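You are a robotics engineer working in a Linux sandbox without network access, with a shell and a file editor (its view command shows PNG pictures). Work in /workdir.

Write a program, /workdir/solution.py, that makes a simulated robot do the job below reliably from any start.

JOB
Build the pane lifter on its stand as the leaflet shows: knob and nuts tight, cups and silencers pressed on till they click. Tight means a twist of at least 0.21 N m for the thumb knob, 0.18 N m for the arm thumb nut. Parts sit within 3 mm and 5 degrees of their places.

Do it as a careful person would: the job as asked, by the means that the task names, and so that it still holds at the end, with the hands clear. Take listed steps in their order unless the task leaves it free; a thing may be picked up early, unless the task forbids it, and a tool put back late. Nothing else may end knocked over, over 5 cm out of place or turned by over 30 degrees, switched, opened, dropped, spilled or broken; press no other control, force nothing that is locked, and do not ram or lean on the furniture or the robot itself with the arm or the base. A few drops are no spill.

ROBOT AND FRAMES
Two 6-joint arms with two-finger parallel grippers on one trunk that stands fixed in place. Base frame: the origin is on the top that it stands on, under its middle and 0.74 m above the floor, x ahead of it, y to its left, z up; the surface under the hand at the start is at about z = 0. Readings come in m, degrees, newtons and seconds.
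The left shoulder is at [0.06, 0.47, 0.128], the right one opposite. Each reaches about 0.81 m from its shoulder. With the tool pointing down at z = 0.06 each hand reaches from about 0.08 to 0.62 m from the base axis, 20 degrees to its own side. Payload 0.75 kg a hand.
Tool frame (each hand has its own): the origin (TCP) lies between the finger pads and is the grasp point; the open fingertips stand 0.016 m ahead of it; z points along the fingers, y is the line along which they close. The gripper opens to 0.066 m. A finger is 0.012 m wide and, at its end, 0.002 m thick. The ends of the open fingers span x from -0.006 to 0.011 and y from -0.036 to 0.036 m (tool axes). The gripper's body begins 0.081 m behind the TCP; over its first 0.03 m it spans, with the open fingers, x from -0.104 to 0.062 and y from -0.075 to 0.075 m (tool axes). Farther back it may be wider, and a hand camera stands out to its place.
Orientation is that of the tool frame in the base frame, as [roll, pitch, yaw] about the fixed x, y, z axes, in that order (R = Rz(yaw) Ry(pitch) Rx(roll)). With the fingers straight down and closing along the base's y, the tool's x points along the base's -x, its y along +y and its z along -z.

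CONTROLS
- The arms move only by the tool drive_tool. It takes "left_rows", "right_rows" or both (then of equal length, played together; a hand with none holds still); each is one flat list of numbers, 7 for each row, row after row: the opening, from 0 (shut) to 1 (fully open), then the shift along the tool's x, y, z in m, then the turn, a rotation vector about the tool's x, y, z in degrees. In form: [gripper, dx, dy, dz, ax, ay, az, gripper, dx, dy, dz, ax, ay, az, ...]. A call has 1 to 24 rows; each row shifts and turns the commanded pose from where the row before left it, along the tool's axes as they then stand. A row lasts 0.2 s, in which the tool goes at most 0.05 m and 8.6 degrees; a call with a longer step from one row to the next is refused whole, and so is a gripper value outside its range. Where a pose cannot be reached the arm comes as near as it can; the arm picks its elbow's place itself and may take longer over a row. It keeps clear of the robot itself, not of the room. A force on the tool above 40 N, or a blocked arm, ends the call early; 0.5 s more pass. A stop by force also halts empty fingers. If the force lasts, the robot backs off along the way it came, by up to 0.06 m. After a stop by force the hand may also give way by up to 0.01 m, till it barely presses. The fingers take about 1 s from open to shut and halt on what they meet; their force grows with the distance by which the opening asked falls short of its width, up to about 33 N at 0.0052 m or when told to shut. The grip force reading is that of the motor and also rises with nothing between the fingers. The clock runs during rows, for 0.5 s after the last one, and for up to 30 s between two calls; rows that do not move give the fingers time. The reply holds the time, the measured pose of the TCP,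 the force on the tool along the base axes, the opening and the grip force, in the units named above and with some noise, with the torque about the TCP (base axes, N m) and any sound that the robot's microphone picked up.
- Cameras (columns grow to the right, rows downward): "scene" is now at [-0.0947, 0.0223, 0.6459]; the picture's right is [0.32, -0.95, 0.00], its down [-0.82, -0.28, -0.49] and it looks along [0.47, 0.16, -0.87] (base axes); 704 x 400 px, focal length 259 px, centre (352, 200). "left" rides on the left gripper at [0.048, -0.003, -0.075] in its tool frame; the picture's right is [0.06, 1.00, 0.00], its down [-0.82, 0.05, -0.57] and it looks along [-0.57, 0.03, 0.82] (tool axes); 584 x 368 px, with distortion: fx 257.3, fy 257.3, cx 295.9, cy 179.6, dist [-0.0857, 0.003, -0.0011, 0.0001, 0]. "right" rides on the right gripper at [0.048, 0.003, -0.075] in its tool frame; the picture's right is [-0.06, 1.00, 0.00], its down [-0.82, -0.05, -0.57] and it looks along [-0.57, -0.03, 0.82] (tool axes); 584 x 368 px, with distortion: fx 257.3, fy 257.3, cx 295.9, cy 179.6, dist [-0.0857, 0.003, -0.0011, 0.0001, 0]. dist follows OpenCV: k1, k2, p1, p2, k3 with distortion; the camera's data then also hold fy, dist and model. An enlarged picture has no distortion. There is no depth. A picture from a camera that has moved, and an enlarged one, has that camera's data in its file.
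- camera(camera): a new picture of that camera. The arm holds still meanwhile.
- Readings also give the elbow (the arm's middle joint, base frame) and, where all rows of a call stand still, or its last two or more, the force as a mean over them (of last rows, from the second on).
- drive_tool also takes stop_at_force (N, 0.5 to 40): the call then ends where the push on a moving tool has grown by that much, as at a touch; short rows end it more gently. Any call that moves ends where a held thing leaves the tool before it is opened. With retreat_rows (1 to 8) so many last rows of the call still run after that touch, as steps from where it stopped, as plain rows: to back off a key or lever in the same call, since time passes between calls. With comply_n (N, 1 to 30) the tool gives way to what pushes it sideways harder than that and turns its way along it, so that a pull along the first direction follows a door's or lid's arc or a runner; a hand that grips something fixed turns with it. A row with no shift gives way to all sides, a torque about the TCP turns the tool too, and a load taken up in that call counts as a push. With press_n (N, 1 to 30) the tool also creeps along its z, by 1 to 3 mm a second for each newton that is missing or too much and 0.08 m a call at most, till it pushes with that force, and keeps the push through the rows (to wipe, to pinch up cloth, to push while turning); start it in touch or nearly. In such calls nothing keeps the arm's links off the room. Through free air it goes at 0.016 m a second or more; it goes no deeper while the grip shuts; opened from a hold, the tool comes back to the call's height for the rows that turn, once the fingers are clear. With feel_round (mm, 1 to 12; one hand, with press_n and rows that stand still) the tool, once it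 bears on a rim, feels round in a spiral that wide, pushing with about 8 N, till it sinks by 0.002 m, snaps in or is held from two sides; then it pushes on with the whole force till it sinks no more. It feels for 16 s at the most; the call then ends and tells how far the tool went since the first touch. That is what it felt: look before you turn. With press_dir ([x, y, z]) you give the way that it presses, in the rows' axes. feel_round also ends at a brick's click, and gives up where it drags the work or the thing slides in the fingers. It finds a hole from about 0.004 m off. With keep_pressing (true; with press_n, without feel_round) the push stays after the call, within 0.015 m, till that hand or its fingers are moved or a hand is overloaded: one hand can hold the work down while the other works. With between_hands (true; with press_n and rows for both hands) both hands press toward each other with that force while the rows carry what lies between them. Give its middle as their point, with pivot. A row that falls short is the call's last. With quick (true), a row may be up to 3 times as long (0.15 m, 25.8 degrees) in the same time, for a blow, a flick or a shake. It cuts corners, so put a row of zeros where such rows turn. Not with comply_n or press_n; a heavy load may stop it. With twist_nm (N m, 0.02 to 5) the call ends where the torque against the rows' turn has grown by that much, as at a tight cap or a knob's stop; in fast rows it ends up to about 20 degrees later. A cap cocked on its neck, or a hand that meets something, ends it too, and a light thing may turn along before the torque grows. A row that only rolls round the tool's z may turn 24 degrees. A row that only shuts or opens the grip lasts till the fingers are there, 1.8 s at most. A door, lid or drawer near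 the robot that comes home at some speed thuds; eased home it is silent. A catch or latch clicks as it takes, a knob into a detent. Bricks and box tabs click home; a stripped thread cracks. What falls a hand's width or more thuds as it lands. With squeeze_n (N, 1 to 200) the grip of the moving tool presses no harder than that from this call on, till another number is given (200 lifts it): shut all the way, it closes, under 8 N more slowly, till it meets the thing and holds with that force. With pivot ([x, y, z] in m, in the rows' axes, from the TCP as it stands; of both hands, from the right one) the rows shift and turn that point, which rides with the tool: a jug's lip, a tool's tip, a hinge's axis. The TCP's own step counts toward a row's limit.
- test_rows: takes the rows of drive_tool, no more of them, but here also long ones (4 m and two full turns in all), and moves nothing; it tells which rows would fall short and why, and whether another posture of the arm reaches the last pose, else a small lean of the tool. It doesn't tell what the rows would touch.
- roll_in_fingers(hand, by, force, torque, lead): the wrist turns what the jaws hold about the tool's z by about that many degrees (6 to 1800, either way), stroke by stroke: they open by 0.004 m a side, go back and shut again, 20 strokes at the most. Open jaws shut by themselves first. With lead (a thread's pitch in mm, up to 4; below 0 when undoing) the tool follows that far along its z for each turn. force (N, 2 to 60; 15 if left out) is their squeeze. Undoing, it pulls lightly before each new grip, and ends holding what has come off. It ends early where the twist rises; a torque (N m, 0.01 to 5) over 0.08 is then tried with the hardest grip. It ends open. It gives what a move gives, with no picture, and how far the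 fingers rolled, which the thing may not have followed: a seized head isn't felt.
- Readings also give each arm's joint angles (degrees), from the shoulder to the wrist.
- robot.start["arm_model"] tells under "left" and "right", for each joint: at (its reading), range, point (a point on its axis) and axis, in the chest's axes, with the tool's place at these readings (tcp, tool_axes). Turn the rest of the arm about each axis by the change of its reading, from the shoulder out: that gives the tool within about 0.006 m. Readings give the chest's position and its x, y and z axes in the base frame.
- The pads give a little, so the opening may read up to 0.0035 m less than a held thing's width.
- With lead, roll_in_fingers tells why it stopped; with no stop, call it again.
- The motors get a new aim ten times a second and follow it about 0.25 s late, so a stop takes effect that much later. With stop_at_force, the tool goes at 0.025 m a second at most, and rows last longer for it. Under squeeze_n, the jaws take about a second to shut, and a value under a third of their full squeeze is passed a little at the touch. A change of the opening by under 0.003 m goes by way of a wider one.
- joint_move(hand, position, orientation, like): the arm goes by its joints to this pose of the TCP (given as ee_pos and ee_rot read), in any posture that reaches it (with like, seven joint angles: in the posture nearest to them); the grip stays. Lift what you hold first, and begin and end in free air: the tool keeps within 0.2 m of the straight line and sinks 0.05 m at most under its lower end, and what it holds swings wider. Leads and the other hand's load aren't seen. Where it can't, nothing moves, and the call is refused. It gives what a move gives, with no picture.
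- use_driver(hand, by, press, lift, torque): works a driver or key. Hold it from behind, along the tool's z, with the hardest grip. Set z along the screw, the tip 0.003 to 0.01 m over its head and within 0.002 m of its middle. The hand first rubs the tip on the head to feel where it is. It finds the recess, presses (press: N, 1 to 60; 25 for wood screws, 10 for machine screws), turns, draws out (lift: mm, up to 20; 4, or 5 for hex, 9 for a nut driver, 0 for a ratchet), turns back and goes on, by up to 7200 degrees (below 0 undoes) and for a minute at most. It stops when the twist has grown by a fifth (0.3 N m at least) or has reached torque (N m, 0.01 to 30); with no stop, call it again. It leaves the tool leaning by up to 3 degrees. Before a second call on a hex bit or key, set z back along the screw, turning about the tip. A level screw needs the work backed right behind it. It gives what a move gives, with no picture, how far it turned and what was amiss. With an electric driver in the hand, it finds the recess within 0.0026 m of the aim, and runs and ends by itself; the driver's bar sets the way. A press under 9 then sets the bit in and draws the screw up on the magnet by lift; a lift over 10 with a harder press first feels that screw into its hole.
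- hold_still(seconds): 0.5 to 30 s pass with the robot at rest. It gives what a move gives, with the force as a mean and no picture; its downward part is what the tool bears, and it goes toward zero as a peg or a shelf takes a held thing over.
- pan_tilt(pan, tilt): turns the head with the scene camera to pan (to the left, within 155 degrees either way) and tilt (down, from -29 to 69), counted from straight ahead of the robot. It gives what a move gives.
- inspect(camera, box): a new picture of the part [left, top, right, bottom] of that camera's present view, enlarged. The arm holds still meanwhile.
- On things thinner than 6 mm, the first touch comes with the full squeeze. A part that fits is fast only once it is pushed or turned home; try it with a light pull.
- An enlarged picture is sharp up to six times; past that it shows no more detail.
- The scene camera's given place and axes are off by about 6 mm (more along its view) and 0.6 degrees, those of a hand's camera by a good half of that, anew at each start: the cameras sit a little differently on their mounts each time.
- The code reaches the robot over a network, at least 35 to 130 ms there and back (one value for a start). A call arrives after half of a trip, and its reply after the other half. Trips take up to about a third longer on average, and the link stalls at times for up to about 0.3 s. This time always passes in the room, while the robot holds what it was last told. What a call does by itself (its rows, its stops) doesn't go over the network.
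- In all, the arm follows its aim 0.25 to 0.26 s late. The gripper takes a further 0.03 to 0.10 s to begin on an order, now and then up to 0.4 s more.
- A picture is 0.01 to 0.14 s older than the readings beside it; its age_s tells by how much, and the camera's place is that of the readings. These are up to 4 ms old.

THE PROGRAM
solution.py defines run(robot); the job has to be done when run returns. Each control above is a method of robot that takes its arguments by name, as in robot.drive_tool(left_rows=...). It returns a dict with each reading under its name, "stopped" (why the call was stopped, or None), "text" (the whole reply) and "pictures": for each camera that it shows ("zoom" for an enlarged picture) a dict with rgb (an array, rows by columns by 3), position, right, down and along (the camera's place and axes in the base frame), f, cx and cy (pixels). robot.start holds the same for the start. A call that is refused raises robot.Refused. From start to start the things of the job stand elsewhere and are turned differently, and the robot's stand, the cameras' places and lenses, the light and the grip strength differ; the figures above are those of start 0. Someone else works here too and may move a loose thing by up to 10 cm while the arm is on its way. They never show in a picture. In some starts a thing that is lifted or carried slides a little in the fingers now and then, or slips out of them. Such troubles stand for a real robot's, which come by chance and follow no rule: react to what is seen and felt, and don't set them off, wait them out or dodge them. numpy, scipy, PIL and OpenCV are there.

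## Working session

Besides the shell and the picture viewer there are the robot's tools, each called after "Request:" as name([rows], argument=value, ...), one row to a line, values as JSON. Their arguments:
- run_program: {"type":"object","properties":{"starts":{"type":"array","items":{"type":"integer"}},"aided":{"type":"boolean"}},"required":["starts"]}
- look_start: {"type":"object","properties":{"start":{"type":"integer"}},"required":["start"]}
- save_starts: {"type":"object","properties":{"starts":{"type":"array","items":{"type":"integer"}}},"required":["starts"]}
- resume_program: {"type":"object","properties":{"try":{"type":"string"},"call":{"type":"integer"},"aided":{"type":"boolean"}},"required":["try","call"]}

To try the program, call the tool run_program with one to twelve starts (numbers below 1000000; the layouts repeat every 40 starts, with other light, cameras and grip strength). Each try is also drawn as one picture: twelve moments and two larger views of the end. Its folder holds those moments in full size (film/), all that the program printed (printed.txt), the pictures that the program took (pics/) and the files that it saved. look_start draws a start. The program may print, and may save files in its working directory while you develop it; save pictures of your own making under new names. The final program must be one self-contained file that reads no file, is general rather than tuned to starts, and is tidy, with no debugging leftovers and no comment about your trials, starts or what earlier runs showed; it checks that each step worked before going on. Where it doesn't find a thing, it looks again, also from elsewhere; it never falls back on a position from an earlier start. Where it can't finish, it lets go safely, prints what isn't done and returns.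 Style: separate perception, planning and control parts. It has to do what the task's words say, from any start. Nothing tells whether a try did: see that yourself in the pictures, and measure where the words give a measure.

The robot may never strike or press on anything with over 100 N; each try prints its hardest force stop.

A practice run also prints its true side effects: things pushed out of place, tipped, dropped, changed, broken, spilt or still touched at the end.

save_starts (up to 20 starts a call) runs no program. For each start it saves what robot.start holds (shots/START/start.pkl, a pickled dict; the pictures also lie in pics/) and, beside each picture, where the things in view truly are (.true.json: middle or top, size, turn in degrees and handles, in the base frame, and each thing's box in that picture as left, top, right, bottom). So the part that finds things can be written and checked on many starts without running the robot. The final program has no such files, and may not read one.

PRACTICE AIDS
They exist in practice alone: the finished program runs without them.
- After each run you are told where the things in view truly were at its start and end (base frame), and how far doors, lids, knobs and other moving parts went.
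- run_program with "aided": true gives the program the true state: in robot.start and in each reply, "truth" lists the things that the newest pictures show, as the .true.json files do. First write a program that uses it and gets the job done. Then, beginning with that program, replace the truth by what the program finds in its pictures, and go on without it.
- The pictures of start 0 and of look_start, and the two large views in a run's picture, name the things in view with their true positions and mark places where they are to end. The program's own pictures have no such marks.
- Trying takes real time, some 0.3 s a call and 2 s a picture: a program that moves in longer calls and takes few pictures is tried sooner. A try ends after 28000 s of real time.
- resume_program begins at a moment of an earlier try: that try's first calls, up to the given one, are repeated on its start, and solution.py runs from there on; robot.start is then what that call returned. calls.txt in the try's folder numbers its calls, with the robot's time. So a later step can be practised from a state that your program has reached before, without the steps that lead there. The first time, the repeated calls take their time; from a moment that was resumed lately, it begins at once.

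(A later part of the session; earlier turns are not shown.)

Request:
run_program(starts=[41,49,43,50,12,47,0,8,13,14,17,19])

```text
start 41: the program ran to its end; ended at 1241 s after 886 calls; force stops 0; side effects: none; picture: runs/037_start41/film.png
truly, at the start (base frame, m): main beam middle [0.052, 0.273, 0.018], turned -113.0 degrees; vacuum ejector middle [0.431, 0.462, 0.011], turned 52.0 degrees; cross arm middle [0.225, 0.225, 0.025], turned 98.0 degrees; buffer sleeve middle [0.279, -0.322, 0.012], turned 124.0 degrees; buffer sleeve middle [0.118, -0.034, 0.012], turned 125.0 degrees; cross arm middle [0.353, 0.363, 0.025], turned -94.0 degrees; buffer sleeve middle [0.204, -0.439, 0.012], turned 6.0 degrees; buffer sleeve middle [0.382, -0.407, 0.012], turned -171.0 degrees; thumb knob middle [0.202, -0.09, 0.01], turned 177.0 degrees; arm thumb nut middle [0.515, -0.303, 0.008], turned -132.0 degrees; exhaust silencer middle [0.318, -0.071, 0.016], turned 79.0 degrees; bellows suction cup middle [0.144, 0.045, 0.016], turned 131.0 degrees; bellows suction cup middle [0.381, 0.04, 0.016], turned 131.0 degrees; arm thumb nut middle [0.1, -0.107, 0.008], turned -178.0 degrees; exhaust silencer middle [0.214, -0.204, 0.016], turned 110.0 degrees; bellows suction cup middle [0.413, -0.099, 0.016], turned -44.0 degrees
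truly, at the end (base frame, m): main beam middle [0.259, 0.03, 0.068], turned -90.0 degrees; vacuum ejector middle [0.259, 0.03, 0.073], turned -90.0 degrees; cross arm middle [0.259, 0.127, 0.087], turned -90.0 degrees; buffer sleeve middle [0.319, -0.067, 0.09], turned 109.0 degrees; buffer sleeve middle [0.319, 0.127, 0.09], turned 95.0 degrees; cross arm middle [0.259, -0.068, 0.087], turned 90.0 degrees; buffer sleeve middle [0.199, -0.068, 0.09], turned 172.0 degrees; buffer sleeve middle [0.199, 0.127, 0.09], turned 55.0 degrees; thumb knob middle [0.26, 0.03, 0.093], turned -38.0 degrees; arm thumb nut middle [0.259, -0.067, 0.082], turned -49.0 degrees; exhaust silencer middle [0.26, -0.011, 0.091], turned 36.0 degrees; bellows suction cup middle [0.199, 0.127, 0.118], turned -48.0 degrees; bellows suction cup middle [0.319, 0.127, 0.118], turned 132.0 degrees; arm thumb nut middle [0.259, 0.127, 0.082], turned -154.0 degrees; exhaust silencer middle [0.259, 0.071, 0.091], turned 48.0 degrees; bellows suction cup middle [0.319, -0.068, 0.118], turned -130.0 degrees
143s c80 Setback: the main beam cannot be made out in the fingers
148s c86 Setback: the main beam cannot be made out in the fingers
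1241s c886 The pane lifter is built.
cpu 113 mem 163

start 49: the program ran to its end; ended at 526 s after 384 calls; force stops 0; side effects: none; picture: runs/037_start49/film.png
truly, at the start (base frame, m): main beam middle [0.251, 0.384, 0.018], turned -6.0 degrees; vacuum ejector middle [0.501, 0.47, 0.011], turned -25.0 degrees; cross arm middle [0.423, 0.275, 0.025], turned 84.0 degrees; buffer sleeve middle [0.232, -0.163, 0.012], turned -71.0 degrees; buffer sleeve middle [0.204, 0.072, 0.012], turned -43.0 degrees; cross arm middle [0.342, 0.548, 0.025], turned 75.0 degrees; buffer sleeve middle [0.359, -0.184, 0.012], turned 160.0 degrees; buffer sleeve middle [0.263, 0.02, 0.012], turned 122.0 degrees; thumb knob middle [0.463, 0.162, 0.01], turned 6.0 degrees; arm thumb nut middle [0.403, -0.095, 0.008], turned 164.0 degrees; exhaust silencer middle [0.312, -0.183, 0.016], turned 99.0 degrees; bellows suction cup middle [0.253, 0.235, 0.016], turned -162.0 degrees; bellows suction cup middle [0.578, -0.292, 0.016], turned 170.0 degrees; arm thumb nut middle [0.28, -0.25, 0.008], turned 41.0 degrees; exhaust silencer middle [0.436, -0.019, 0.016], turned -93.0 degrees; bellows suction cup middle [0.613, -0.144, 0.016], turned -121.0 degrees
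truly, at the end (base frame, m): main beam middle [0.36, 0.13, 0.068], turned -90.0 degrees; vacuum ejector middle [0.36, 0.129, 0.073], turned -90.0 degrees; cross arm middle [0.408, 0.322, 0.012], turned -85.0 degrees; buffer sleeve middle [0.232, -0.163, 0.012], turned -71.0 degrees; buffer sleeve middle [0.204, 0.072, 0.012], turned -43.0 degrees; cross arm middle [0.359, 0.227, 0.087], turned 91.0 degrees; buffer sleeve middle [0.359, -0.184, 0.012], turned 160.0 degrees; buffer sleeve middle [0.263, 0.02, 0.012], turned 122.0 degrees; thumb knob middle [0.36, 0.13, 0.093], turned 25.0 degrees; arm thumb nut middle [0.403, -0.095, 0.008], turned 164.0 degrees; exhaust silencer middle [0.312, -0.183, 0.016], turned 99.0 degrees; bellows suction cup middle [0.253, 0.235, 0.016], turned -162.0 degrees; bellows suction cup middle [0.578, -0.292, 0.016], turned 170.0 degrees; arm thumb nut middle [0.28, -0.25, 0.008], turned 41.0 degrees; exhaust silencer middle [0.436, -0.019, 0.016], turned -93.0 degrees; bellows suction cup middle [0.613, -0.144, 0.016], turned -121.0 degrees
97s c48 Setback: the left arm was stopped: stopped in row 9 (left hand): the held thing left the tool; the commanded pose is now the measured one
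442s c304 Setback: the fingers closed to 12 mm, which is no cross arm
450s c310 Setback: there is no way to take a cross arm
454s c315 Setback: there is no way to take a cross arm
460s c320 Setback: there is no way to take a cross arm
465s c325 Setback: there is no way to take a cross arm
470s c330 Setback: there is no way to take a cross arm
475s c335 Setback: there is no way to take a cross arm
480s c340 Setback: there is no way to take a cross arm
485s c345 Setback: there is no way to take a cross arm
490s c350 Setback: there is no way to take a cross arm
496s c355 Setback: there is no way to take a cross arm
501s c360 Setback: there is no way to take a cross arm
506s c365 Setback: there is no way to take a cross arm
511s c370 Setback: there is no way to take a cross arm
516s c375 Setback: there is no way to take a cross arm
521s c380 Setback: there is no way to take a cross arm
523s c383 Stopping: the right cross arm would not go on
526s c384 Not done: right cross arm, left thumb nut, right thumb nut, left silencer, right silencer, far left sleeve, near left sleeve, far right sleeve, near right sleeve, far left cup, near left cup, far right cup, near right cup
cpu 53 mem 165

start 43: the program ran to its end; ended at 1600 s after 1134 calls; force stops 0; side effects: none; picture: runs/037_start43/film.png
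truly, at the start (base frame, m): main beam middle [0.155, 0.277, 0.018], turned 90.0 degrees; vacuum ejector middle [0.294, 0.439, 0.011], turned -82.0 degrees; cross arm middle [0.542, 0.257, 0.025], turned 151.0 degrees; buffer sleeve middle [0.375, -0.041, 0.012], turned -106.0 degrees; buffer sleeve middle [0.327, -0.243, 0.012], turned -83.0 degrees; cross arm middle [0.371, 0.292, 0.025], turned -67.0 degrees; buffer sleeve middle [0.579, -0.238, 0.012], turned -52.0 degrees; buffer sleeve middle [0.637, -0.298, 0.012], turned 157.0 degrees; thumb knob middle [0.398, -0.179, 0.01], turned -55.0 degrees; arm thumb nut middle [0.512, -0.021, 0.008], turned -35.0 degrees; exhaust silencer middle [0.263, -0.055, 0.016], turned -50.0 degrees; bellows suction cup middle [0.413, 0.202, 0.016], turned -68.0 degrees; bellows suction cup middle [0.392, -0.328, 0.016], turned -179.0 degrees; arm thumb nut middle [0.533, 0.058, 0.008], turned 97.0 degrees; exhaust silencer middle [0.427, -0.261, 0.016], turned 49.0 degrees; bellows suction cup middle [0.182, 0.017, 0.016], turned -127.0 degrees
truly, at the end (base frame, m): main beam middle [0.409, 0.081, 0.068], turned 90.0 degrees; vacuum ejector middle [0.41, 0.081, 0.073], turned -90.0 degrees; cross arm middle [0.41, 0.178, 0.087], turned -90.0 degrees; buffer sleeve middle [0.47, 0.178, 0.09], turned 119.0 degrees; buffer sleeve middle [0.35, 0.179, 0.09], turned 60.0 degrees; cross arm middle [0.41, -0.017, 0.087], turned 90.0 degrees; buffer sleeve middle [0.35, -0.018, 0.09], turned -8.0 degrees; buffer sleeve middle [0.471, -0.016, 0.09], turned -86.0 degrees; thumb knob middle [0.41, 0.08, 0.093], turned -75.0 degrees; arm thumb nut middle [0.409, 0.178, 0.082], turned 100.0 degrees; exhaust silencer middle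 [0.41, 0.122, 0.091], turned -87.0 degrees; bellows suction cup middle [0.47, 0.178, 0.118], turned -173.0 degrees; bellows suction cup middle [0.47, -0.016, 0.118], turned 89.0 degrees; arm thumb nut middle [0.41, -0.016, 0.082], turned 114.0 degrees; exhaust silencer middle [0.41, 0.04, 0.091], turned -56.0 degrees; bellows suction cup middle [0.35, 0.178, 0.118], turned -67.0 degrees
1600s c1134 The pane lifter is built.
cpu 120 mem 160

start 50: the program ran to its end; ended at 1666 s after 1160 calls; force stops 0; side effects: none; picture: runs/037_start50/film.png
truly, at the start (base frame, m): main beam middle [0.146, 0.302, 0.018], turned 61.0 degrees; vacuum ejector middle [0.516, 0.414, 0.011], turned 136.0 degrees; cross arm middle [0.487, 0.062, 0.025], turned -30.0 degrees; buffer sleeve middle [0.139, -0.024, 0.012], turned -174.0 degrees; buffer sleeve middle [0.416, -0.078, 0.012], turned -35.0 degrees; cross arm middle [0.445, 0.254, 0.025], turned 110.0 degrees; buffer sleeve middle [0.141, -0.077, 0.012], turned 41.0 degrees; buffer sleeve middle [0.217, -0.111, 0.012], turned -13.0 degrees; thumb knob middle [0.549, -0.432, 0.01], turned -110.0 degrees; arm thumb nut middle [0.293, -0.353, 0.008], turned 5.0 degrees; exhaust silencer middle [0.331, -0.098, 0.016], turned 45.0 degrees; bellows suction cup middle [0.352, -0.321, 0.016], turned -155.0 degrees; bellows suction cup middle [0.255, 0.055, 0.016], turned 2.0 degrees; arm thumb nut middle [0.447, -0.201, 0.008], turned 34.0 degrees; exhaust silencer middle [0.413, -0.147, 0.016], turned 113.0 degrees; bellows suction cup middle [0.56, -0.347, 0.016], turned -148.0 degrees
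truly, at the end (base frame, m): main beam middle [0.359, 0.03, 0.068], turned 90.0 degrees; vacuum ejector middle [0.36, 0.03, 0.073], turned 90.0 degrees; cross arm middle [0.36, -0.067, 0.087], turned -90.0 degrees; buffer sleeve middle [0.299, 0.126, 0.09], turned -54.0 degrees; buffer sleeve middle [0.42, -0.068, 0.09], turned 172.0 degrees; cross arm middle [0.359, 0.126, 0.087], turned 91.0 degrees; buffer sleeve middle [0.419, 0.127, 0.09], turned -10.0 degrees; buffer sleeve middle [0.3, -0.068, 0.09], turned 83.0 degrees; thumb knob middle [0.36, 0.03, 0.093], turned 16.0 degrees; arm thumb nut middle [0.359, 0.127, 0.082], turned 72.0 degrees; exhaust silencer middle [0.36, -0.011, 0.091], turned 47.0 degrees; bellows suction cup middle [0.299, 0.126, 0.118], turned 90.0 degrees; bellows suction cup middle [0.419, 0.127, 0.118], turned -15.0 degrees; arm thumb nut middle [0.36, -0.067, 0.082], turned -133.0 degrees; exhaust silencer middle [0.36, 0.071, 0.091], turned 156.0 degrees; bellows suction cup middle [0.42, -0.067, 0.118], turned -112.0 degrees
1344s c934 Setback: the near left cup keeps catching
1400s c980 Setback: the near left cup has not gone on straight
1666s c1160 The pane lifter is built.
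cpu 118 mem 162

start 12: the program ran to its end; ended at 1519 s after 1023 calls; force stops 0; side effects: none; picture: runs/037_start12/film.png
truly, at the start (base frame, m): main beam middle [0.113, 0.258, 0.018], turned 71.0 degrees; vacuum ejector middle [0.49, 0.139, 0.011], turned 113.0 degrees; cross arm middle [0.33, 0.152, 0.025], turned 102.0 degrees; buffer sleeve middle [0.17, 0.004, 0.012], turned 147.0 degrees; buffer sleeve middle [0.145, -0.08, 0.012], turned 152.0 degrees; cross arm middle [0.382, 0.256, 0.025], turned -66.0 degrees; buffer sleeve middle [0.294, -0.155, 0.012], turned 179.0 degrees; buffer sleeve middle [0.249, -0.047, 0.012], turned -137.0 degrees; thumb knob middle [0.221, 0.059, 0.01], turned 164.0 degrees; arm thumb nut middle [0.357, -0.097, 0.008], turned 60.0 degrees; exhaust silencer middle [0.287, -0.364, 0.016], turned -46.0 degrees; bellows suction cup middle [0.35, -0.28, 0.016], turned 113.0 degrees; bellows suction cup middle [0.158, 0.084, 0.016], turned 6.0 degrees; arm thumb nut middle [0.437, -0.165, 0.008], turned 6.0 degrees; exhaust silencer middle [0.336, -0.35, 0.016], turned 112.0 degrees; bellows suction cup middle [0.505, -0.342, 0.016], turned 164.0 degrees
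truly, at the end (base frame, m): main beam middle [0.36, 0.03, 0.068], turned -90.0 degrees; vacuum ejector middle [0.361, 0.029, 0.073], turned -90.0 degrees; cross arm middle [0.361, 0.127, 0.087], turned 90.0 degrees; buffer sleeve middle [0.301, 0.127, 0.09], turned -77.0 degrees; buffer sleeve middle [0.421, 0.127, 0.09], turned 33.0 degrees; cross arm middle [0.36, -0.066, 0.087], turned 89.0 degrees; buffer sleeve middle [0.42, -0.067, 0.09], turned -11.0 degrees; buffer sleeve middle [0.3, -0.066, 0.09], turned 59.0 degrees; thumb knob middle [0.36, 0.03, 0.093], turned -106.0 degrees; arm thumb nut middle [0.36, -0.067, 0.082], turned -90.0 degrees; exhaust silencer middle [0.36, -0.012, 0.091], turned -151.0 degrees; bellows suction cup middle [0.42, -0.067, 0.118], turned 55.0 degrees; bellows suction cup middle [0.421, 0.127, 0.118], turned -44.0 degrees; arm thumb nut middle [0.361, 0.127, 0.082], turned 74.0 degrees; exhaust silencer middle [0.361, 0.07, 0.091], turned 18.0 degrees; bellows suction cup middle [0.301, 0.127, 0.118], turned 0.0 degrees
293s c189 Setback: the thumb knob is not as it was seen
1406s c941 Setback: the near right cup has not gone on straight
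1449s c972 Setback: the near right cup does not click
1519s c1023 The pane lifter is built.
cpu 114 mem 156

start 47: the program ran to its end; ended at 1289 s after 866 calls; force stops 0; side effects: none; picture: runs/037_start47/film.png
truly, at the start (base frame, m): main beam middle [0.426, 0.367, 0.018], turned -146.0 degrees; vacuum ejector middle [0.261, 0.147, 0.011], turned 27.0 degrees; cross arm middle [0.499, 0.016, 0.025], turned 156.0 degrees; buffer sleeve middle [0.326, -0.362, 0.012], turned 24.0 degrees; buffer sleeve middle [0.291, -0.114, 0.012], turned -170.0 degrees; cross arm middle [0.464, 0.174, 0.025], turned 73.0 degrees; buffer sleeve middle [0.416, -0.459, 0.012], turned -108.0 degrees; buffer sleeve middle [0.218, -0.399, 0.012], turned -144.0 degrees; thumb knob middle [0.216, -0.035, 0.01], turned -77.0 degrees; arm thumb nut middle [0.239, 0.063, 0.008], turned 122.0 degrees; exhaust silencer middle [0.141, -0.111, 0.016], turned -99.0 degrees; bellows suction cup middle [0.291, -0.06, 0.016], turned 7.0 degrees; bellows suction cup middle [0.367, -0.231, 0.016], turned 3.0 degrees; arm thumb nut middle [0.393, -0.168, 0.008], turned -156.0 degrees; exhaust silencer middle [0.342, -0.426, 0.016], turned -134.0 degrees; bellows suction cup middle [0.552, -0.231, 0.016], turned 129.0 degrees
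truly, at the end (base frame, m): main beam middle [0.36, 0.029, 0.068], turned -89.0 degrees; vacuum ejector middle [0.36, 0.029, 0.073], turned 90.0 degrees; cross arm middle [0.362, -0.068, 0.087], turned 91.0 degrees; buffer sleeve middle [0.422, -0.067, 0.09], turned -34.0 degrees; buffer sleeve middle [0.301, -0.069, 0.09], turned -70.0 degrees; cross arm middle [0.359, 0.127, 0.087], turned 91.0 degrees; buffer sleeve middle [0.419, 0.127, 0.09], turned -179.0 degrees; buffer sleeve middle [0.298, 0.126, 0.09], turned 97.0 degrees; thumb knob middle [0.36, 0.03, 0.093], turned 152.0 degrees; arm thumb nut middle [0.359, 0.126, 0.082], turned 49.0 degrees; exhaust silencer middle [0.36, 0.07, 0.091], turned -60.0 degrees; bellows suction cup middle [0.419, 0.127, 0.118], turned -81.0 degrees; bellows suction cup middle [0.302, -0.069, 0.118], turned 125.0 degrees; arm thumb nut middle [0.361, -0.068, 0.082], turned -40.0 degrees; exhaust silencer middle [0.36, -0.012, 0.091], turned 118.0 degrees; bellows suction cup middle [0.299, 0.126, 0.118], turned -109.0 degrees
789s c503 Setback: the left silencer does not click
1289s c866 The pane lifter is built.
cpu 108 mem 171

start 0: the program ran to its end; ended at 1420 s after 1037 calls; force stops 0; side effects: none; picture: runs/037_start0/film.png
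truly, at the start (base frame, m): main beam middle [0.145, 0.222, 0.018], turned 86.0 degrees; vacuum ejector middle [0.374, 0.522, 0.011], turned 156.0 degrees; cross arm middle [0.273, 0.279, 0.025], turned 71.0 degrees; buffer sleeve middle [0.243, 0.215, 0.012], turned -53.0 degrees; buffer sleeve middle [0.187, 0.01, 0.012], turned -57.0 degrees; cross arm middle [0.416, 0.401, 0.025], turned -94.0 degrees; buffer sleeve middle [0.153, -0.116, 0.012], turned -128.0 degrees; buffer sleeve middle [0.393, -0.07, 0.012], turned 33.0 degrees; thumb knob middle [0.306, -0.303, 0.01], turned -143.0 degrees; arm thumb nut middle [0.319, -0.102, 0.008], turned -72.0 degrees; exhaust silencer middle [0.09, -0.242, 0.016], turned 66.0 degrees; bellows suction cup middle [0.282, -0.201, 0.016], turned 81.0 degrees; bellows suction cup middle [0.377, -0.208, 0.016], turned -33.0 degrees; arm thumb nut middle [0.386, -0.141, 0.008], turned 142.0 degrees; exhaust silencer middle [0.367, -0.03, 0.016], turned -77.0 degrees; bellows suction cup middle [0.634, -0.216, 0.016], turned -55.0 degrees
truly, at the end (base frame, m): main beam middle [0.359, 0.131, 0.068], turned -90.0 degrees; vacuum ejector middle [0.361, 0.13, 0.073], turned -90.0 degrees; cross arm middle [0.36, 0.034, 0.087], turned 90.0 degrees; buffer sleeve middle [0.42, 0.228, 0.09], turned -55.0 degrees; buffer sleeve middle [0.3, 0.229, 0.09], turned 114.0 degrees; cross arm middle [0.36, 0.228, 0.087], turned 90.0 degrees; buffer sleeve middle [0.421, 0.033, 0.09], turned -91.0 degrees; buffer sleeve middle [0.3, 0.034, 0.09], turned 80.0 degrees; thumb knob middle [0.36, 0.13, 0.093], turned -94.0 degrees; arm thumb nut middle [0.359, 0.034, 0.082], turned -35.0 degrees; exhaust silencer middle [0.361, 0.089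, 0.091], turned 96.0 degrees; bellows suction cup middle [0.3, 0.034, 0.118], turned -104.0 degrees; bellows suction cup middle [0.3, 0.228, 0.118], turned 42.0 degrees; arm thumb nut middle [0.359, 0.228, 0.082], turned 150.0 degrees; exhaust silencer middle [0.361, 0.171, 0.091], turned -92.0 degrees; bellows suction cup middle [0.42, 0.033, 0.118], turned 35.0 degrees
937s c662 Setback: the right silencer does not seem to sit right
1420s c1037 The pane lifter is built.
cpu 117 mem 157

start 8: the program ran to its end; ended at 1428 s after 979 calls; force stops 0; side effects: none; picture: runs/037_start8/film.png
truly, at the start (base frame, m): main beam middle [0.093, 0.277, 0.018], turned -118.0 degrees; vacuum ejector middle [0.415, 0.234, 0.011], turned -170.0 degrees; cross arm middle [0.2, 0.075, 0.025], turned 19.0 degrees; buffer sleeve middle [0.194, -0.056, 0.012], turned -117.0 degrees; buffer sleeve middle [0.309, -0.073, 0.012], turned 126.0 degrees; cross arm middle [0.322, 0.405, 0.025], turned 53.0 degrees; buffer sleeve middle [0.39, -0.392, 0.012], turned 23.0 degrees; buffer sleeve middle [0.414, -0.179, 0.012], turned 144.0 degrees; thumb knob middle [0.364, -0.219, 0.01], turned 19.0 degrees; arm thumb nut middle [0.426, 0.165, 0.008], turned -55.0 degrees; exhaust silencer middle [0.165, -0.183, 0.016], turned -37.0 degrees; bellows suction cup middle [0.308, 0.253, 0.016], turned 137.0 degrees; bellows suction cup middle [0.333, -0.014, 0.016], turned 14.0 degrees; arm thumb nut middle [0.307, -0.294, 0.008], turned -130.0 degrees; exhaust silencer middle [0.426, -0.29, 0.008], turned -89.0 degrees; bellows suction cup middle [0.123, -0.325, 0.016], turned 122.0 degrees
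truly, at the end (base frame, m): main beam middle [0.31, 0.079, 0.068], turned 90.0 degrees; vacuum ejector middle [0.309, 0.08, 0.073], turned 90.0 degrees; cross arm middle [0.31, -0.018, 0.087], turned 90.0 degrees; buffer sleeve middle [0.37, 0.177, 0.09], turned 179.0 degrees; buffer sleeve middle [0.25, -0.018, 0.09], turned -144.0 degrees; cross arm middle [0.309, 0.176, 0.087], turned 91.0 degrees; buffer sleeve middle [0.249, 0.176, 0.09], turned 158.0 degrees; buffer sleeve middle [0.371, -0.017, 0.09], turned 85.0 degrees; thumb knob middle [0.31, 0.08, 0.093], turned -153.0 degrees; arm thumb nut middle [0.309, 0.176, 0.082], turned -132.0 degrees; exhaust silencer middle [0.309, 0.121, 0.091], turned -78.0 degrees; bellows suction cup middle [0.369, 0.177, 0.118], turned -116.0 degrees; bellows suction cup middle [0.249, 0.175, 0.118], turned 30.0 degrees; arm thumb nut middle [0.31, -0.018, 0.082], turned 63.0 degrees; exhaust silencer middle [0.31, 0.039, 0.091], turned -81.0 degrees; bellows suction cup middle [0.25, -0.018, 0.118], turned -119.0 degrees
833s c543 Setback: the way to the silencer is not clear
1428s c979 The pane lifter is built.
cpu 131 mem 160

start 13: the program ran to its end; ended at 1395 s after 983 calls; force stops 0; side effects: none; picture: runs/037_start13/film.png
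truly, at the start (base frame, m): main beam middle [0.332, 0.366, 0.018], turned 96.0 degrees; vacuum ejector middle [0.494, 0.326, 0.011], turned -44.0 degrees; cross arm middle [0.38, 0.184, 0.025], turned 93.0 degrees; buffer sleeve middle [0.362, -0.222, 0.012], turned -116.0 degrees; buffer sleeve middle [0.257, 0.081, 0.012], turned 27.0 degrees; cross arm middle [0.152, 0.212, 0.025], turned -35.0 degrees; buffer sleeve middle [0.223, -0.318, 0.012], turned 30.0 degrees; buffer sleeve middle [0.521, -0.209, 0.012], turned 47.0 degrees; thumb knob middle [0.507, -0.06, 0.01], turned 13.0 degrees; arm thumb nut middle [0.507, 0.17, 0.008], turned -12.0 degrees; exhaust silencer middle [0.374, -0.443, 0.016], turned 176.0 degrees; bellows suction cup middle [0.18, 0.024, 0.016], turned -54.0 degrees; bellows suction cup middle [0.441, 0.094, 0.016], turned 131.0 degrees; arm thumb nut middle [0.374, -0.298, 0.008], turned 148.0 degrees; exhaust silencer middle [0.541, -0.324, 0.016], turned 64.0 degrees; bellows suction cup middle [0.462, -0.161, 0.016], turned -176.0 degrees
truly, at the end (base frame, m): main beam middle [0.36, 0.03, 0.068], turned -90.0 degrees; vacuum ejector middle [0.359, 0.031, 0.073], turned 90.0 degrees; cross arm middle [0.359, 0.127, 0.087], turned -90.0 degrees; buffer sleeve middle [0.3, -0.067, 0.09], turned 75.0 degrees; buffer sleeve middle [0.418, 0.128, 0.09], turned -168.0 degrees; cross arm middle [0.36, -0.067, 0.087], turned -90.0 degrees; buffer sleeve middle [0.42, -0.067, 0.09], turned -28.0 degrees; buffer sleeve middle [0.299, 0.127, 0.09], turned 134.0 degrees; thumb knob middle [0.36, 0.03, 0.093], turned -139.0 degrees; arm thumb nut middle [0.359, 0.127, 0.082], turned 71.0 degrees; exhaust silencer middle [0.359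, 0.072, 0.091], turned 99.0 degrees; bellows suction cup middle [0.299, 0.127, 0.118], turned 126.0 degrees; bellows suction cup middle [0.419, 0.128, 0.118], turned -37.0 degrees; arm thumb nut middle [0.36, -0.067, 0.082], turned -99.0 degrees; exhaust silencer middle [0.359, -0.01, 0.091], turned -56.0 degrees; bellows suction cup middle [0.42, -0.067, 0.118], turned -155.0 degrees
1262s c887 Setback: the suction cup is not as it was seen
1348s c946 Setback: the near right cup has not gone on straight
1395s c983 The pane lifter is built.
cpu 106 mem 164

start 14: the program ran to its end; ended at 1203 s after 884 calls; force stops 0; side effects: none; picture: runs/037_start14/film.png
truly, at the start (base frame, m): main beam middle [0.349, 0.329, 0.018], turned -152.0 degrees; vacuum ejector middle [0.131, 0.258, 0.011], turned -85.0 degrees; cross arm middle [0.33, 0.542, 0.025], turned 171.0 degrees; buffer sleeve middle [0.467, -0.069, 0.012], turned -32.0 degrees; buffer sleeve middle [0.255, -0.034, 0.012], turned -178.0 degrees; cross arm middle [0.513, 0.475, 0.025], turned 105.0 degrees; buffer sleeve middle [0.173, -0.012, 0.012], turned -91.0 degrees; buffer sleeve middle [0.352, -0.334, 0.012], turned 116.0 degrees; thumb knob middle [0.499, 0.072, 0.01], turned -7.0 degrees; arm thumb nut middle [0.262, -0.286, 0.008], turned -10.0 degrees; exhaust silencer middle [0.219, 0.058, 0.016], turned 137.0 degrees; bellows suction cup middle [0.203, 0.205, 0.016], turned -40.0 degrees; bellows suction cup middle [0.291, -0.191, 0.016], turned 147.0 degrees; arm thumb nut middle [0.348, -0.126, 0.008], turned 103.0 degrees; exhaust silencer middle [0.499, -0.107, 0.016], turned 165.0 degrees; bellows suction cup middle [0.204, 0.131, 0.016], turned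 -51.0 degrees
truly, at the end (base frame, m): main beam middle [0.36, 0.13, 0.068], turned 90.0 degrees; vacuum ejector middle [0.36, 0.13, 0.073], turned -90.0 degrees; cross arm middle [0.359, 0.033, 0.087], turned 90.0 degrees; buffer sleeve middle [0.299, 0.033, 0.09], turned -18.0 degrees; buffer sleeve middle [0.42, 0.228, 0.09], turned 168.0 degrees; cross arm middle [0.36, 0.227, 0.087], turned 91.0 degrees; buffer sleeve middle [0.3, 0.227, 0.09], turned 1.0 degrees; buffer sleeve middle [0.42, 0.034, 0.09], turned 16.0 degrees; thumb knob middle [0.36, 0.13, 0.093], turned -27.0 degrees; arm thumb nut middle [0.359, 0.227, 0.082], turned 68.0 degrees; exhaust silencer middle [0.36, 0.171, 0.091], turned 91.0 degrees; bellows suction cup middle [0.42, 0.228, 0.118], turned -40.0 degrees; bellows suction cup middle [0.419, 0.034, 0.118], turned 59.0 degrees; arm thumb nut middle [0.36, 0.033, 0.082], turned 126.0 degrees; exhaust silencer middle [0.361, 0.089, 0.091], turned -91.0 degrees; bellows suction cup middle [0.3, 0.227, 0.118], turned 130.0 degrees
806s c572 Setback: the right silencer does not seem to sit right
1203s c884 The pane lifter is built.
cpu 113 mem 170

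start 17: the program ran to its end; ended at 1161 s after 838 calls; force stops 0; side effects: none; picture: runs/037_start17/film.png
truly, at the start (base frame, m): main beam middle [0.144, 0.262, 0.018], turned -86.0 degrees; vacuum ejector middle [0.241, 0.346, 0.011], turned 96.0 degrees; cross arm middle [0.398, 0.239, 0.025], turned 130.0 degrees; buffer sleeve middle [0.436, -0.122, 0.012], turned -114.0 degrees; buffer sleeve middle [0.425, -0.335, 0.012], turned 74.0 degrees; cross arm middle [0.42, 0.384, 0.025], turned -33.0 degrees; buffer sleeve middle [0.282, -0.123, 0.012], turned -96.0 degrees; buffer sleeve middle [0.232, -0.061, 0.012], turned -19.0 degrees; thumb knob middle [0.155, 0.079, 0.01], turned -130.0 degrees; arm thumb nut middle [0.178, -0.217, 0.008], turned 107.0 degrees; exhaust silencer middle [0.304, -0.041, 0.016], turned 101.0 degrees; bellows suction cup middle [0.227, 0.223, 0.016], turned 23.0 degrees; bellows suction cup middle [0.225, -0.006, 0.016], turned -145.0 degrees; arm thumb nut middle [0.354, -0.141, 0.008], turned 161.0 degrees; exhaust silencer middle [0.096, -0.153, 0.016], turned 33.0 degrees; bellows suction cup middle [0.43, -0.267, 0.016], turned 30.0 degrees
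truly, at the end (base frame, m): main beam middle [0.31, 0.08, 0.068], turned -90.0 degrees; vacuum ejector middle [0.311, 0.08, 0.073], turned 90.0 degrees; cross arm middle [0.316, 0.224, 0.012], turned -93.0 degrees; buffer sleeve middle [0.436, -0.122, 0.012], turned -114.0 degrees; buffer sleeve middle [0.425, -0.335, 0.012], turned 74.0 degrees; cross arm middle [0.31, 0.177, 0.087], turned -89.0 degrees; buffer sleeve middle [0.282, -0.123, 0.012], turned -96.0 degrees; buffer sleeve middle [0.232, -0.061, 0.012], turned -19.0 degrees; thumb knob middle [0.31, 0.08, 0.093], turned -45.0 degrees; arm thumb nut middle [0.178, -0.217, 0.008], turned 107.0 degrees; exhaust silencer middle [0.3, -0.318, 0.016], turned -65.0 degrees; bellows suction cup middle [0.217, 0.216, 0.014], turned 79.0 degrees; bellows suction cup middle [0.279, -0.218, 0.016], turned 143.0 degrees; arm thumb nut middle [0.354, -0.141, 0.008], turned 161.0 degrees; exhaust silencer middle [0.096, -0.153, 0.016], turned 33.0 degrees; bellows suction cup middle [0.43, -0.267, 0.016], turned 30.0 degrees
259s c172 Setback: the left arm was stopped: stopped in row 1 (left hand): the held thing left the tool; the commanded pose is now the measured one
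453s c304 Setback: the ejector keeps catching
618s c416 Setback: the ejector keeps catching
808s c543 Setback: the ejector keeps catching
812s c549 Setback: the ejector cannot be made out in the fingers
1011s c695 Setback: the left arm was stopped: stopped in row 6 (left hand): the held thing left the tool; the commanded pose is now the measured one
1070s c758 Setback: the fingers closed to 12 mm, which is no cross arm
1078s c764 Setback: there is no way to take a cross arm
1083s c769 Setback: there is no way to take a cross arm
1089s c774 Setback: there is no way to take a cross arm
1094s c779 Setback: there is no way to take a cross arm
1099s c784 Setback: there is no way to take a cross arm
1105s c789 Setback: there is no way to take a cross arm
1110s c794 Setback: there is no way to take a cross arm
1116s c799 Setback: there is no way to take a cross arm
1122s c804 Setback: there is no way to take a cross arm
1127s c809 Setback: there is no way to take a cross arm
1133s c814 Setback: there is no way to take a cross arm
1138s c819 Setback: there is no way to take a cross arm
1144s c824 Setback: there is no way to take a cross arm
1149s c829 Setback: there is no way to take a cross arm
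1155s c834 Setback: there is no way to take a cross arm
1158s c837 Stopping: the right cross arm would not go on
1161s c838 Not done: right cross arm, left thumb nut, right thumb nut, left silencer, right silencer, far left sleeve, near left sleeve, far right sleeve, near right sleeve, far left cup, near left cup, far right cup, near right cup
cpu 99 mem 161

start 19: the program ran to its end; ended at 579 s after 441 calls; force stops 0; side effects: none; picture: runs/037_start19/film.png
truly, at the start (base frame, m): main beam middle [0.204, 0.19, 0.018], turned -104.0 degrees; vacuum ejector middle [0.452, 0.369, 0.011], turned 47.0 degrees; cross arm middle [0.51, 0.081, 0.025], turned 31.0 degrees; buffer sleeve middle [0.227, -0.017, 0.012], turned -57.0 degrees; buffer sleeve middle [0.507, -0.433, 0.012], turned -43.0 degrees; cross arm middle [0.409, 0.24, 0.025], turned 98.0 degrees; buffer sleeve middle [0.446, -0.17, 0.012], turned 90.0 degrees; buffer sleeve middle [0.46, -0.044, 0.012], turned 103.0 degrees; thumb knob middle [0.289, -0.133, 0.01], turned 135.0 degrees; arm thumb nut middle [0.537, -0.065, 0.008], turned -166.0 degrees; exhaust silencer middle [0.314, -0.226, 0.016], turned 26.0 degrees; bellows suction cup middle [0.497, -0.305, 0.016], turned -14.0 degrees; bellows suction cup middle [0.313, -0.325, 0.016], turned 17.0 degrees; arm thumb nut middle [0.49, -0.139, 0.008], turned -142.0 degrees; exhaust silencer middle [0.37, -0.194, 0.016], turned 159.0 degrees; bellows suction cup middle [0.428, -0.256, 0.016], turned -89.0 degrees
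truly, at the end (base frame, m): main beam middle [0.359, 0.031, 0.068], turned 90.0 degrees; vacuum ejector middle [0.359, 0.031, 0.073], turned -90.0 degrees; cross arm middle [0.548, 0.104, 0.012], turned -154.0 degrees; buffer sleeve middle [0.227, -0.017, 0.012], turned -57.0 degrees; buffer sleeve middle [0.507, -0.433, 0.012], turned -43.0 degrees; cross arm middle [0.359, 0.128, 0.087], turned 90.0 degrees; buffer sleeve middle [0.446, -0.17, 0.012], turned 90.0 degrees; buffer sleeve middle [0.46, -0.044, 0.012], turned 103.0 degrees; thumb knob middle [0.36, 0.03, 0.093], turned -140.0 degrees; arm thumb nut middle [0.537, -0.065, 0.008], turned -166.0 degrees; exhaust silencer middle [0.314, -0.226, 0.016], turned 26.0 degrees; bellows suction cup middle [0.497, -0.305, 0.016], turned -14.0 degrees; bellows suction cup middle [0.313, -0.325, 0.016], turned 17.0 degrees; arm thumb nut middle [0.49, -0.139, 0.008], turned -142.0 degrees; exhaust silencer middle [0.37, -0.194, 0.016], turned 159.0 degrees; bellows suction cup middle [0.428, -0.256, 0.016], turned -89.0 degrees
408s c296 Setback: the left arm was stopped: stopped in row 1 (left hand): the held thing left the tool; the commanded pose is now the measured one
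434s c320 Setback: the fingers closed to 12 mm, which is no cross arm
444s c327 Setback: there is no way to take a cross arm
460s c342 Setback: the fingers closed to 12 mm, which is no cross arm
481s c358 Setback: the fingers closed to 12 mm, which is no cross arm
500s c373 Setback: the fingers closed to 12 mm, which is no cross arm
519s c387 Setback: the fingers closed to 12 mm, which is no cross arm
537s c401 Setback: the fingers closed to 12 mm, which is no cross arm
543s c407 Setback: there is no way to take a cross arm
549s c412 Setback: there is no way to take a cross arm
554s c417 Setback: there is no way to take a cross arm
558s c422 Setback: there is no way to take a cross arm
563s c427 Setback: there is no way to take a cross arm
568s c432 Setback: there is no way to take a cross arm
572s c437 Setback: there is no way to take a cross arm
574s c440 Stopping: the right cross arm would not go on
579s c441 Not done: right cross arm, left thumb nut, right thumb nut, left silencer, right silencer, far left sleeve, near left sleeve, far right sleeve, near right sleeve, far left cup, near left cup, far right cup, near right cup
cpu 69 mem 167
```

```bash
cd /workdir/runs; show(){ awk -v a=$2 -v b=$3 '{c=substr($2,2)+0} c>=a && c<=b' 037_start$1/log.txt | cut -c1-140; echo; }; show 49 35 66; show 49 283 312; show 19 283 328
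```

```text
77s c36  look l F0.97 sta0.95 eje0.74 arm0.66 
77s c36 PICK cross arm upright left [425.8 278.4   5.7] lean 0  cpu 14
87s c39  look l F1.00 bea0.52 sta0.63 arm0.91 cup0.83 kno0.87 
90s c43  look l F0.99 arm0.82 sta0.60 cup0.77 
91s c44  reach 0.5/-0.0
95s c47 PUT upright [140. 200.]
97s c48 STOP stopped in row 9 (left hand): the held thing left the tool; the commanded pose is now the measured one
97s c48 ## Setback: the left arm was stopped: stopped in row 9 (left hand): the held thing left the tool; the commanded pose is now the meas
98s c49  forget cross arm held [378.3 248.3  69.2]
100s c52  look l bea0.72 sta0.87 kno0.95 
111s c56  look s bea0.95 sta0.86 arm0.89 eje0.86 hol0.95 cup0.94 cup0.88 
111s c56  add cross arm lying [414.1 305. ]
111s c57  look s bea0.93 sta0.98 arm0.87 arm0.91 eje0.94 cup0.94 sil0.88 
111s c58  look s hol0.68 cup0.92 sil0.83 cup0.89 cup0.98 sil1.00 sle1.00 
111s c59  look s bea0.90 sta0.99 arm0.93 arm0.80 cup0.92 sle0.97 sle0.97 
111s c60  look s cup0.90 sil0.85 sle0.97 sle1.00 nut0.93 sle1.00 
111s c60 PICK main beam upright left [251.6 387.    5.9] lean 0  cpu 25
124s c62  look l F0.99 bea0.86 arm0.80 arm1.00 eje0.76 cup0.80 
127s c66  look l F0.98 bea0.83 arm0.77 

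421s c283  reach 0.2/-0.4
421s c284  look l arm*0.73 sta0.84 arm0.87 eje^0.85 kno^0.64 held [ 2.8 -0.1 13.2] -0.4 rx0.4 w23.4
422s c285  reach 0.5/-0.2
427s c290  lower 6.5 -> -2.0: 0.2/0.0 0.4/0.2 0.5/0.6 0.7/0.5 0.7/1.0 aside 0.8 h -1.0 ang 0.2 v [-0.5 -0.6] F [-0.1, 0.8, 5.0]
427s c290  entered cross arm aside 0.8 h -1.0 ang 0.2 v [-0.5 -0.6] st 0.698
427s c291  look l arm*0.67 sta0.78 arm0.84 eje^0.82 held [ 3.3 -0.1 13. ] -0.7 rx0.5 w23.4
430s c295  look l F0.96 arm^0.85 bea^0.68 sta0.79 arm0.83 eje^0.95 kno^0.85 
430s c295 DONE left cross arm aside 0.4 h -1.3 ang 0.5
430s c295 PICK cross arm lying left [411. 304.  12.] lean 30  cpu 40
435s c297  look l F0.99 arm0.68 arm^0.72 sta0.96 
439s c301  look l F1.00 arm0.64 
440s c302  reach 0.6/0.4
442s c304 ## Setback: the fingers closed to 12 mm, which is no cross arm
446s c308  look l arm0.82 bea^0.68 arm^0.83 sta0.92 
450s c310  look l F0.98 arm0.57 arm^0.73 sta0.91 bea^0.61 eje^0.64 
450s c310 ## Setback: there is no way to take a cross arm

397s c284  look l F0.99 arm0.81 sta0.98 
400s c288  look l F1.00 arm0.74 sta0.90 
404s c292  reach 0.7/1.5 1.1/-2.2 1.1/1.3 0.6/0.9
406s c295 PUT upright [120.  40.]
408s c296 STOP stopped in row 1 (left hand): the held thing left the tool; the commanded pose is now the measured one
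408s c296 ## Setback: the left arm was stopped: stopped in row 1 (left hand): the held thing left the tool; the commanded pose is now the me
409s c297  forget cross arm held [511.3  83.6  55.6]
411s c300  look l sta0.98 bea^0.67 
419s c304  look s bea^0.93 sta0.77 arm^0.93 eje^0.97 hol0.92 cup0.82 cup0.88 
419s c304  add cross arm lying [523.1  94.1]
419s c305  look s arm^0.78 arm0.97 bea^0.77 sta0.99 eje^0.89 kno^0.92 
419s c306  look s bea^0.82 sta1.00 arm^0.78 arm0.95 eje^0.84 cup0.98 cup0.91 
419s c307  look s bea^0.96 hol0.87 sta1.00 cup0.95 cup0.95 cup0.96 cup0.96 
419s c308  look s arm^0.82 sta1.00 
419s c309  look s sta1.00 arm^0.77 sil0.94 sle1.00 
419s c310  look s cup0.93 sil0.97 sle1.00 sta1.00 
419s c310 PICK cross arm lying left [523.2  94.4  12. ] lean 15  cpu 48
428s c313  look l F1.00 arm0.71 sta1.00 
431s c317  look l F1.00 arm0.84 sta1.00 
432s c318  reach 0.2/0.6
434s c320 ## Setback: the fingers closed to 12 mm, which is no cross arm
437s c324  look l arm0.90 sta0.97 
444s c327  look l F0.98 arm0.81 sle0.74 sta0.55 
444s c327 ## Setback: there is no way to take a cross arm
```

```bash
cd /workdir/runs; show(){ awk -v a=$2 -v b=$3 '{c=substr($2,2)+0} c>=a && c<=b' 037_start$1/log.txt | cut -c1-140; echo; }; show 17 160 222;  show 17 685 765 | grep -v reach
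```

```text
244s c161  look l F0.95 bea^0.86 sta0.80 cup0.85 kno0.87 cup0.85 cup0.92 
244s c161 DONE main beam aside 1.0 h 0.7 ang 0.5
244s c161 PICK ejector upright left [241.  345.3  11. ] lean 15  cpu 45
250s c163  look l F1.00 eje0.98 arm0.64 arm0.95 cup0.86 
253s c167  look l F0.96 eje0.93 arm0.66 
254s c168  reach 0.7/0.3
258s c171 MOUNT ejector left [310.9  79.1  62.3]
259s c172 STOP stopped in row 1 (left hand): the held thing left the tool; the commanded pose is now the measured one
259s c172 ## Setback: the left arm was stopped: stopped in row 1 (left hand): the held thing left the tool; the commanded pose is now the me
260s c173  forget ejector held [242.4 344.   59.1]
262s c176  look l arm0.81 arm0.81 sta0.78 cup0.95 
262s c176  add ejector upright [239.7 368.6]
262s c176 PICK ejector upright left [239.7 368.6  11.2] lean 30  cpu 47
265s c178  look l F1.00 arm0.70 eje0.52 arm0.89 
268s c182  look l F0.99 eje0.53 arm0.61 
270s c184  reach 0.7/0.4 0.6/-0.0
273s c187 MOUNT ejector left [310.8  79.1  62.3]
287s c191  look l eje*0.50 sta1.00 cup0.73 kno0.88 held [ 4.6  0.  12.3] -29.1 rx0.1 w31.6
290s c194  reach 0.9/-1.3 0.4/-0.2
290s c195  look l eje*0.52 sta1.00 kno0.93 held [ 4.7  0.1 12.3] -28.9 rx0.1 w31.6
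294s c199  reach 1.1/-0.8 0.8/-1.8 1.0/-1.9 0.4/-1.5
298s c203  lower 36.0 -> 8.0: 0.3/-0.4 0.7/1.6 1.0/3.6 0.9/3.5 aside 1.0 h 33.6 ang 0.6 v [ 0.8 -0.6] F [-4.6, 2.5, 5.4]
303s c204  rub 1.8 d [ 0.6 -0.3  0.3] F [1.6, -0.7, 11.0]
308s c205  rub 3.0 d [ 0.1 -0.   0.1] F [1.6, -3.7, 8.9]
312s c209  reach 0.4/-2.3 0.9/-1.9 0.1/-0.6
312s c210  look l eje*0.51 sta1.00 kno0.94 held [ 4.7  0.1 12.2] -28.9 rx0.2 w31.6
315s c213  reach 0.8/-0.5 0.7/-1.6 0.4/-0.6
318s c217  lower 36.0 -> 8.0: 0.3/-0.4 0.3/1.5 1.6/3.3 1.8/3.3 aside 2.0 h 33.4 ang 0.6 v [ 1.6 -0.8] F [2.1, -2.6, 12.9]
324s c218  rub 1.8 d [-0.1  0.2 -0. ] F [3.2, -3.4, 9.7]
329s c219  rub 3.0 d [-0.9  0.4 -0.7] F [0.4, 0.0, 13.1]

996s c685  look l F0.99 arm0.93 arm0.87 
999s c689  look l F1.00 arm0.86 arm0.81 
1003s c693 MOUNT left cross arm left [310.  177.1  61.7]
1011s c695 STOP stopped in row 6 (left hand): the held thing left the tool; the commanded pose is now the measured one
1011s c695 ## Setback: the left arm was stopped: stopped in row 6 (left hand): the held thing left the tool; the commanded pose is now the m
1012s c696  forget cross arm held [309.7 176.2 122.2]
1014s c699  look l bea^0.68 sta0.96 eje^0.83 arm0.83 kno^0.79 cup0.73 sle0.65 
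1019s c702  look s bea^0.86 sta0.79 arm0.90 eje^0.75 hol0.93 cup0.59 cup0.83 
1019s c703  look s sta0.99 bea^0.80 arm0.86 eje^0.77 cup0.56 kno^0.90 
1019s c703  add cross arm lying [316.6 239.6]
1019s c704  look s bea^0.81 sta0.99 arm0.62 eje^0.76 hol0.61 cup0.95 cup0.89 
1019s c705  look s hol0.69 cup0.93 cup0.95 cup0.87 sil0.93 sle1.00 sle0.92 
1019s c706  look s sta1.00 bea^0.70 arm0.70 eje^0.80 
1019s c707  look s bea^0.72 sta1.00 arm0.72 cup0.55 eje^0.91 cup0.89 sil0.97 
1019s c708  look s cup0.93 sil0.97 sil0.93 sle0.98 nut0.85 sle0.97 nut0.78 
1019s c708 PICK cross arm upright left [420.3 384.8   5.6] lean 0  cpu 75
1026s c710  look l F1.00 arm0.85 
1029s c714  look l F1.00 arm0.83 
1034s c718 MOUNT left cross arm left [309.7 177.1  61.9]
1036s c720  look l arm*0.71 bea^0.67 sta0.97 arm0.72 eje^1.00 kno^0.83 held [ 2.1 -0.1 13. ] -0.5 rx0.9 w23.2
1039s c724  look l arm*0.71 sta0.92 bea^0.55 arm0.72 eje^1.00 kno^0.81 held [ 2.  -0.1 13.1] -0.5 rx1.0 w23.2
1050s c736  lower 26.5 -> 7.0: 0.2/-0.4 0.1/-0.7 0.3/0.7 0.1/-0.2 0.1/0.0 0.5/-0.2 0.3/0.2 0.3/-0.3 aside 0.2 h 6.7 ang 0.1 v [-0.   0.2] F 
1050s c736  entered cross arm aside 0.2 h 6.7 ang 0.1 v [-0.   0.2] st 0.700
1051s c738  look l arm*0.74 sta0.81 bea^0.66 arm0.71 eje^0.99 held [ 2.5 -0.2 13. ] -0.8 rx1.0 w23.2
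1056s c744  lower 6.5 -> -2.0: 0.4/-1.1 0.4/-0.9 0.4/0.0 0.9/1.6 0.9/2.1 aside 0.9 h 0.1 ang 0.2 v [-0.2 -0.9] F [-0.4, -0.1, 7.5]
1056s c744  entered cross arm aside 0.9 h 0.1 ang 0.2 v [-0.2 -0.9] st 0.698
1056s c745  look l arm*0.67 sta0.78 arm0.73 bea^0.72 eje^1.00 held [ 3.1 -0.2 12.5] -1.0 rx1.2 w23.2
1060s c749  look l F0.96 arm^0.70 bea^0.70 sta0.88 arm0.75 eje^0.90 kno^0.86 
1060s c749 DONE left cross arm aside 0.6 h -0.4 ang 0.6
1060s c749 PICK cross arm lying left [316.5 239.8  12. ] lean 15  cpu 79
1064s c751  look l F0.99 arm^0.73 arm0.57 bea^0.57 sta0.89 
1067s c755  look l F1.00 arm0.54 sta0.88 
1070s c758 ## Setback: the fingers closed to 12 mm, which is no cross arm
1074s c762  look l arm^0.86 arm0.80 sta0.92 
1078s c764  look l F0.99 bea^0.66 arm^0.87 arm0.60 sta0.98 
1078s c764 ## Setback: there is no way to take a cross arm
```

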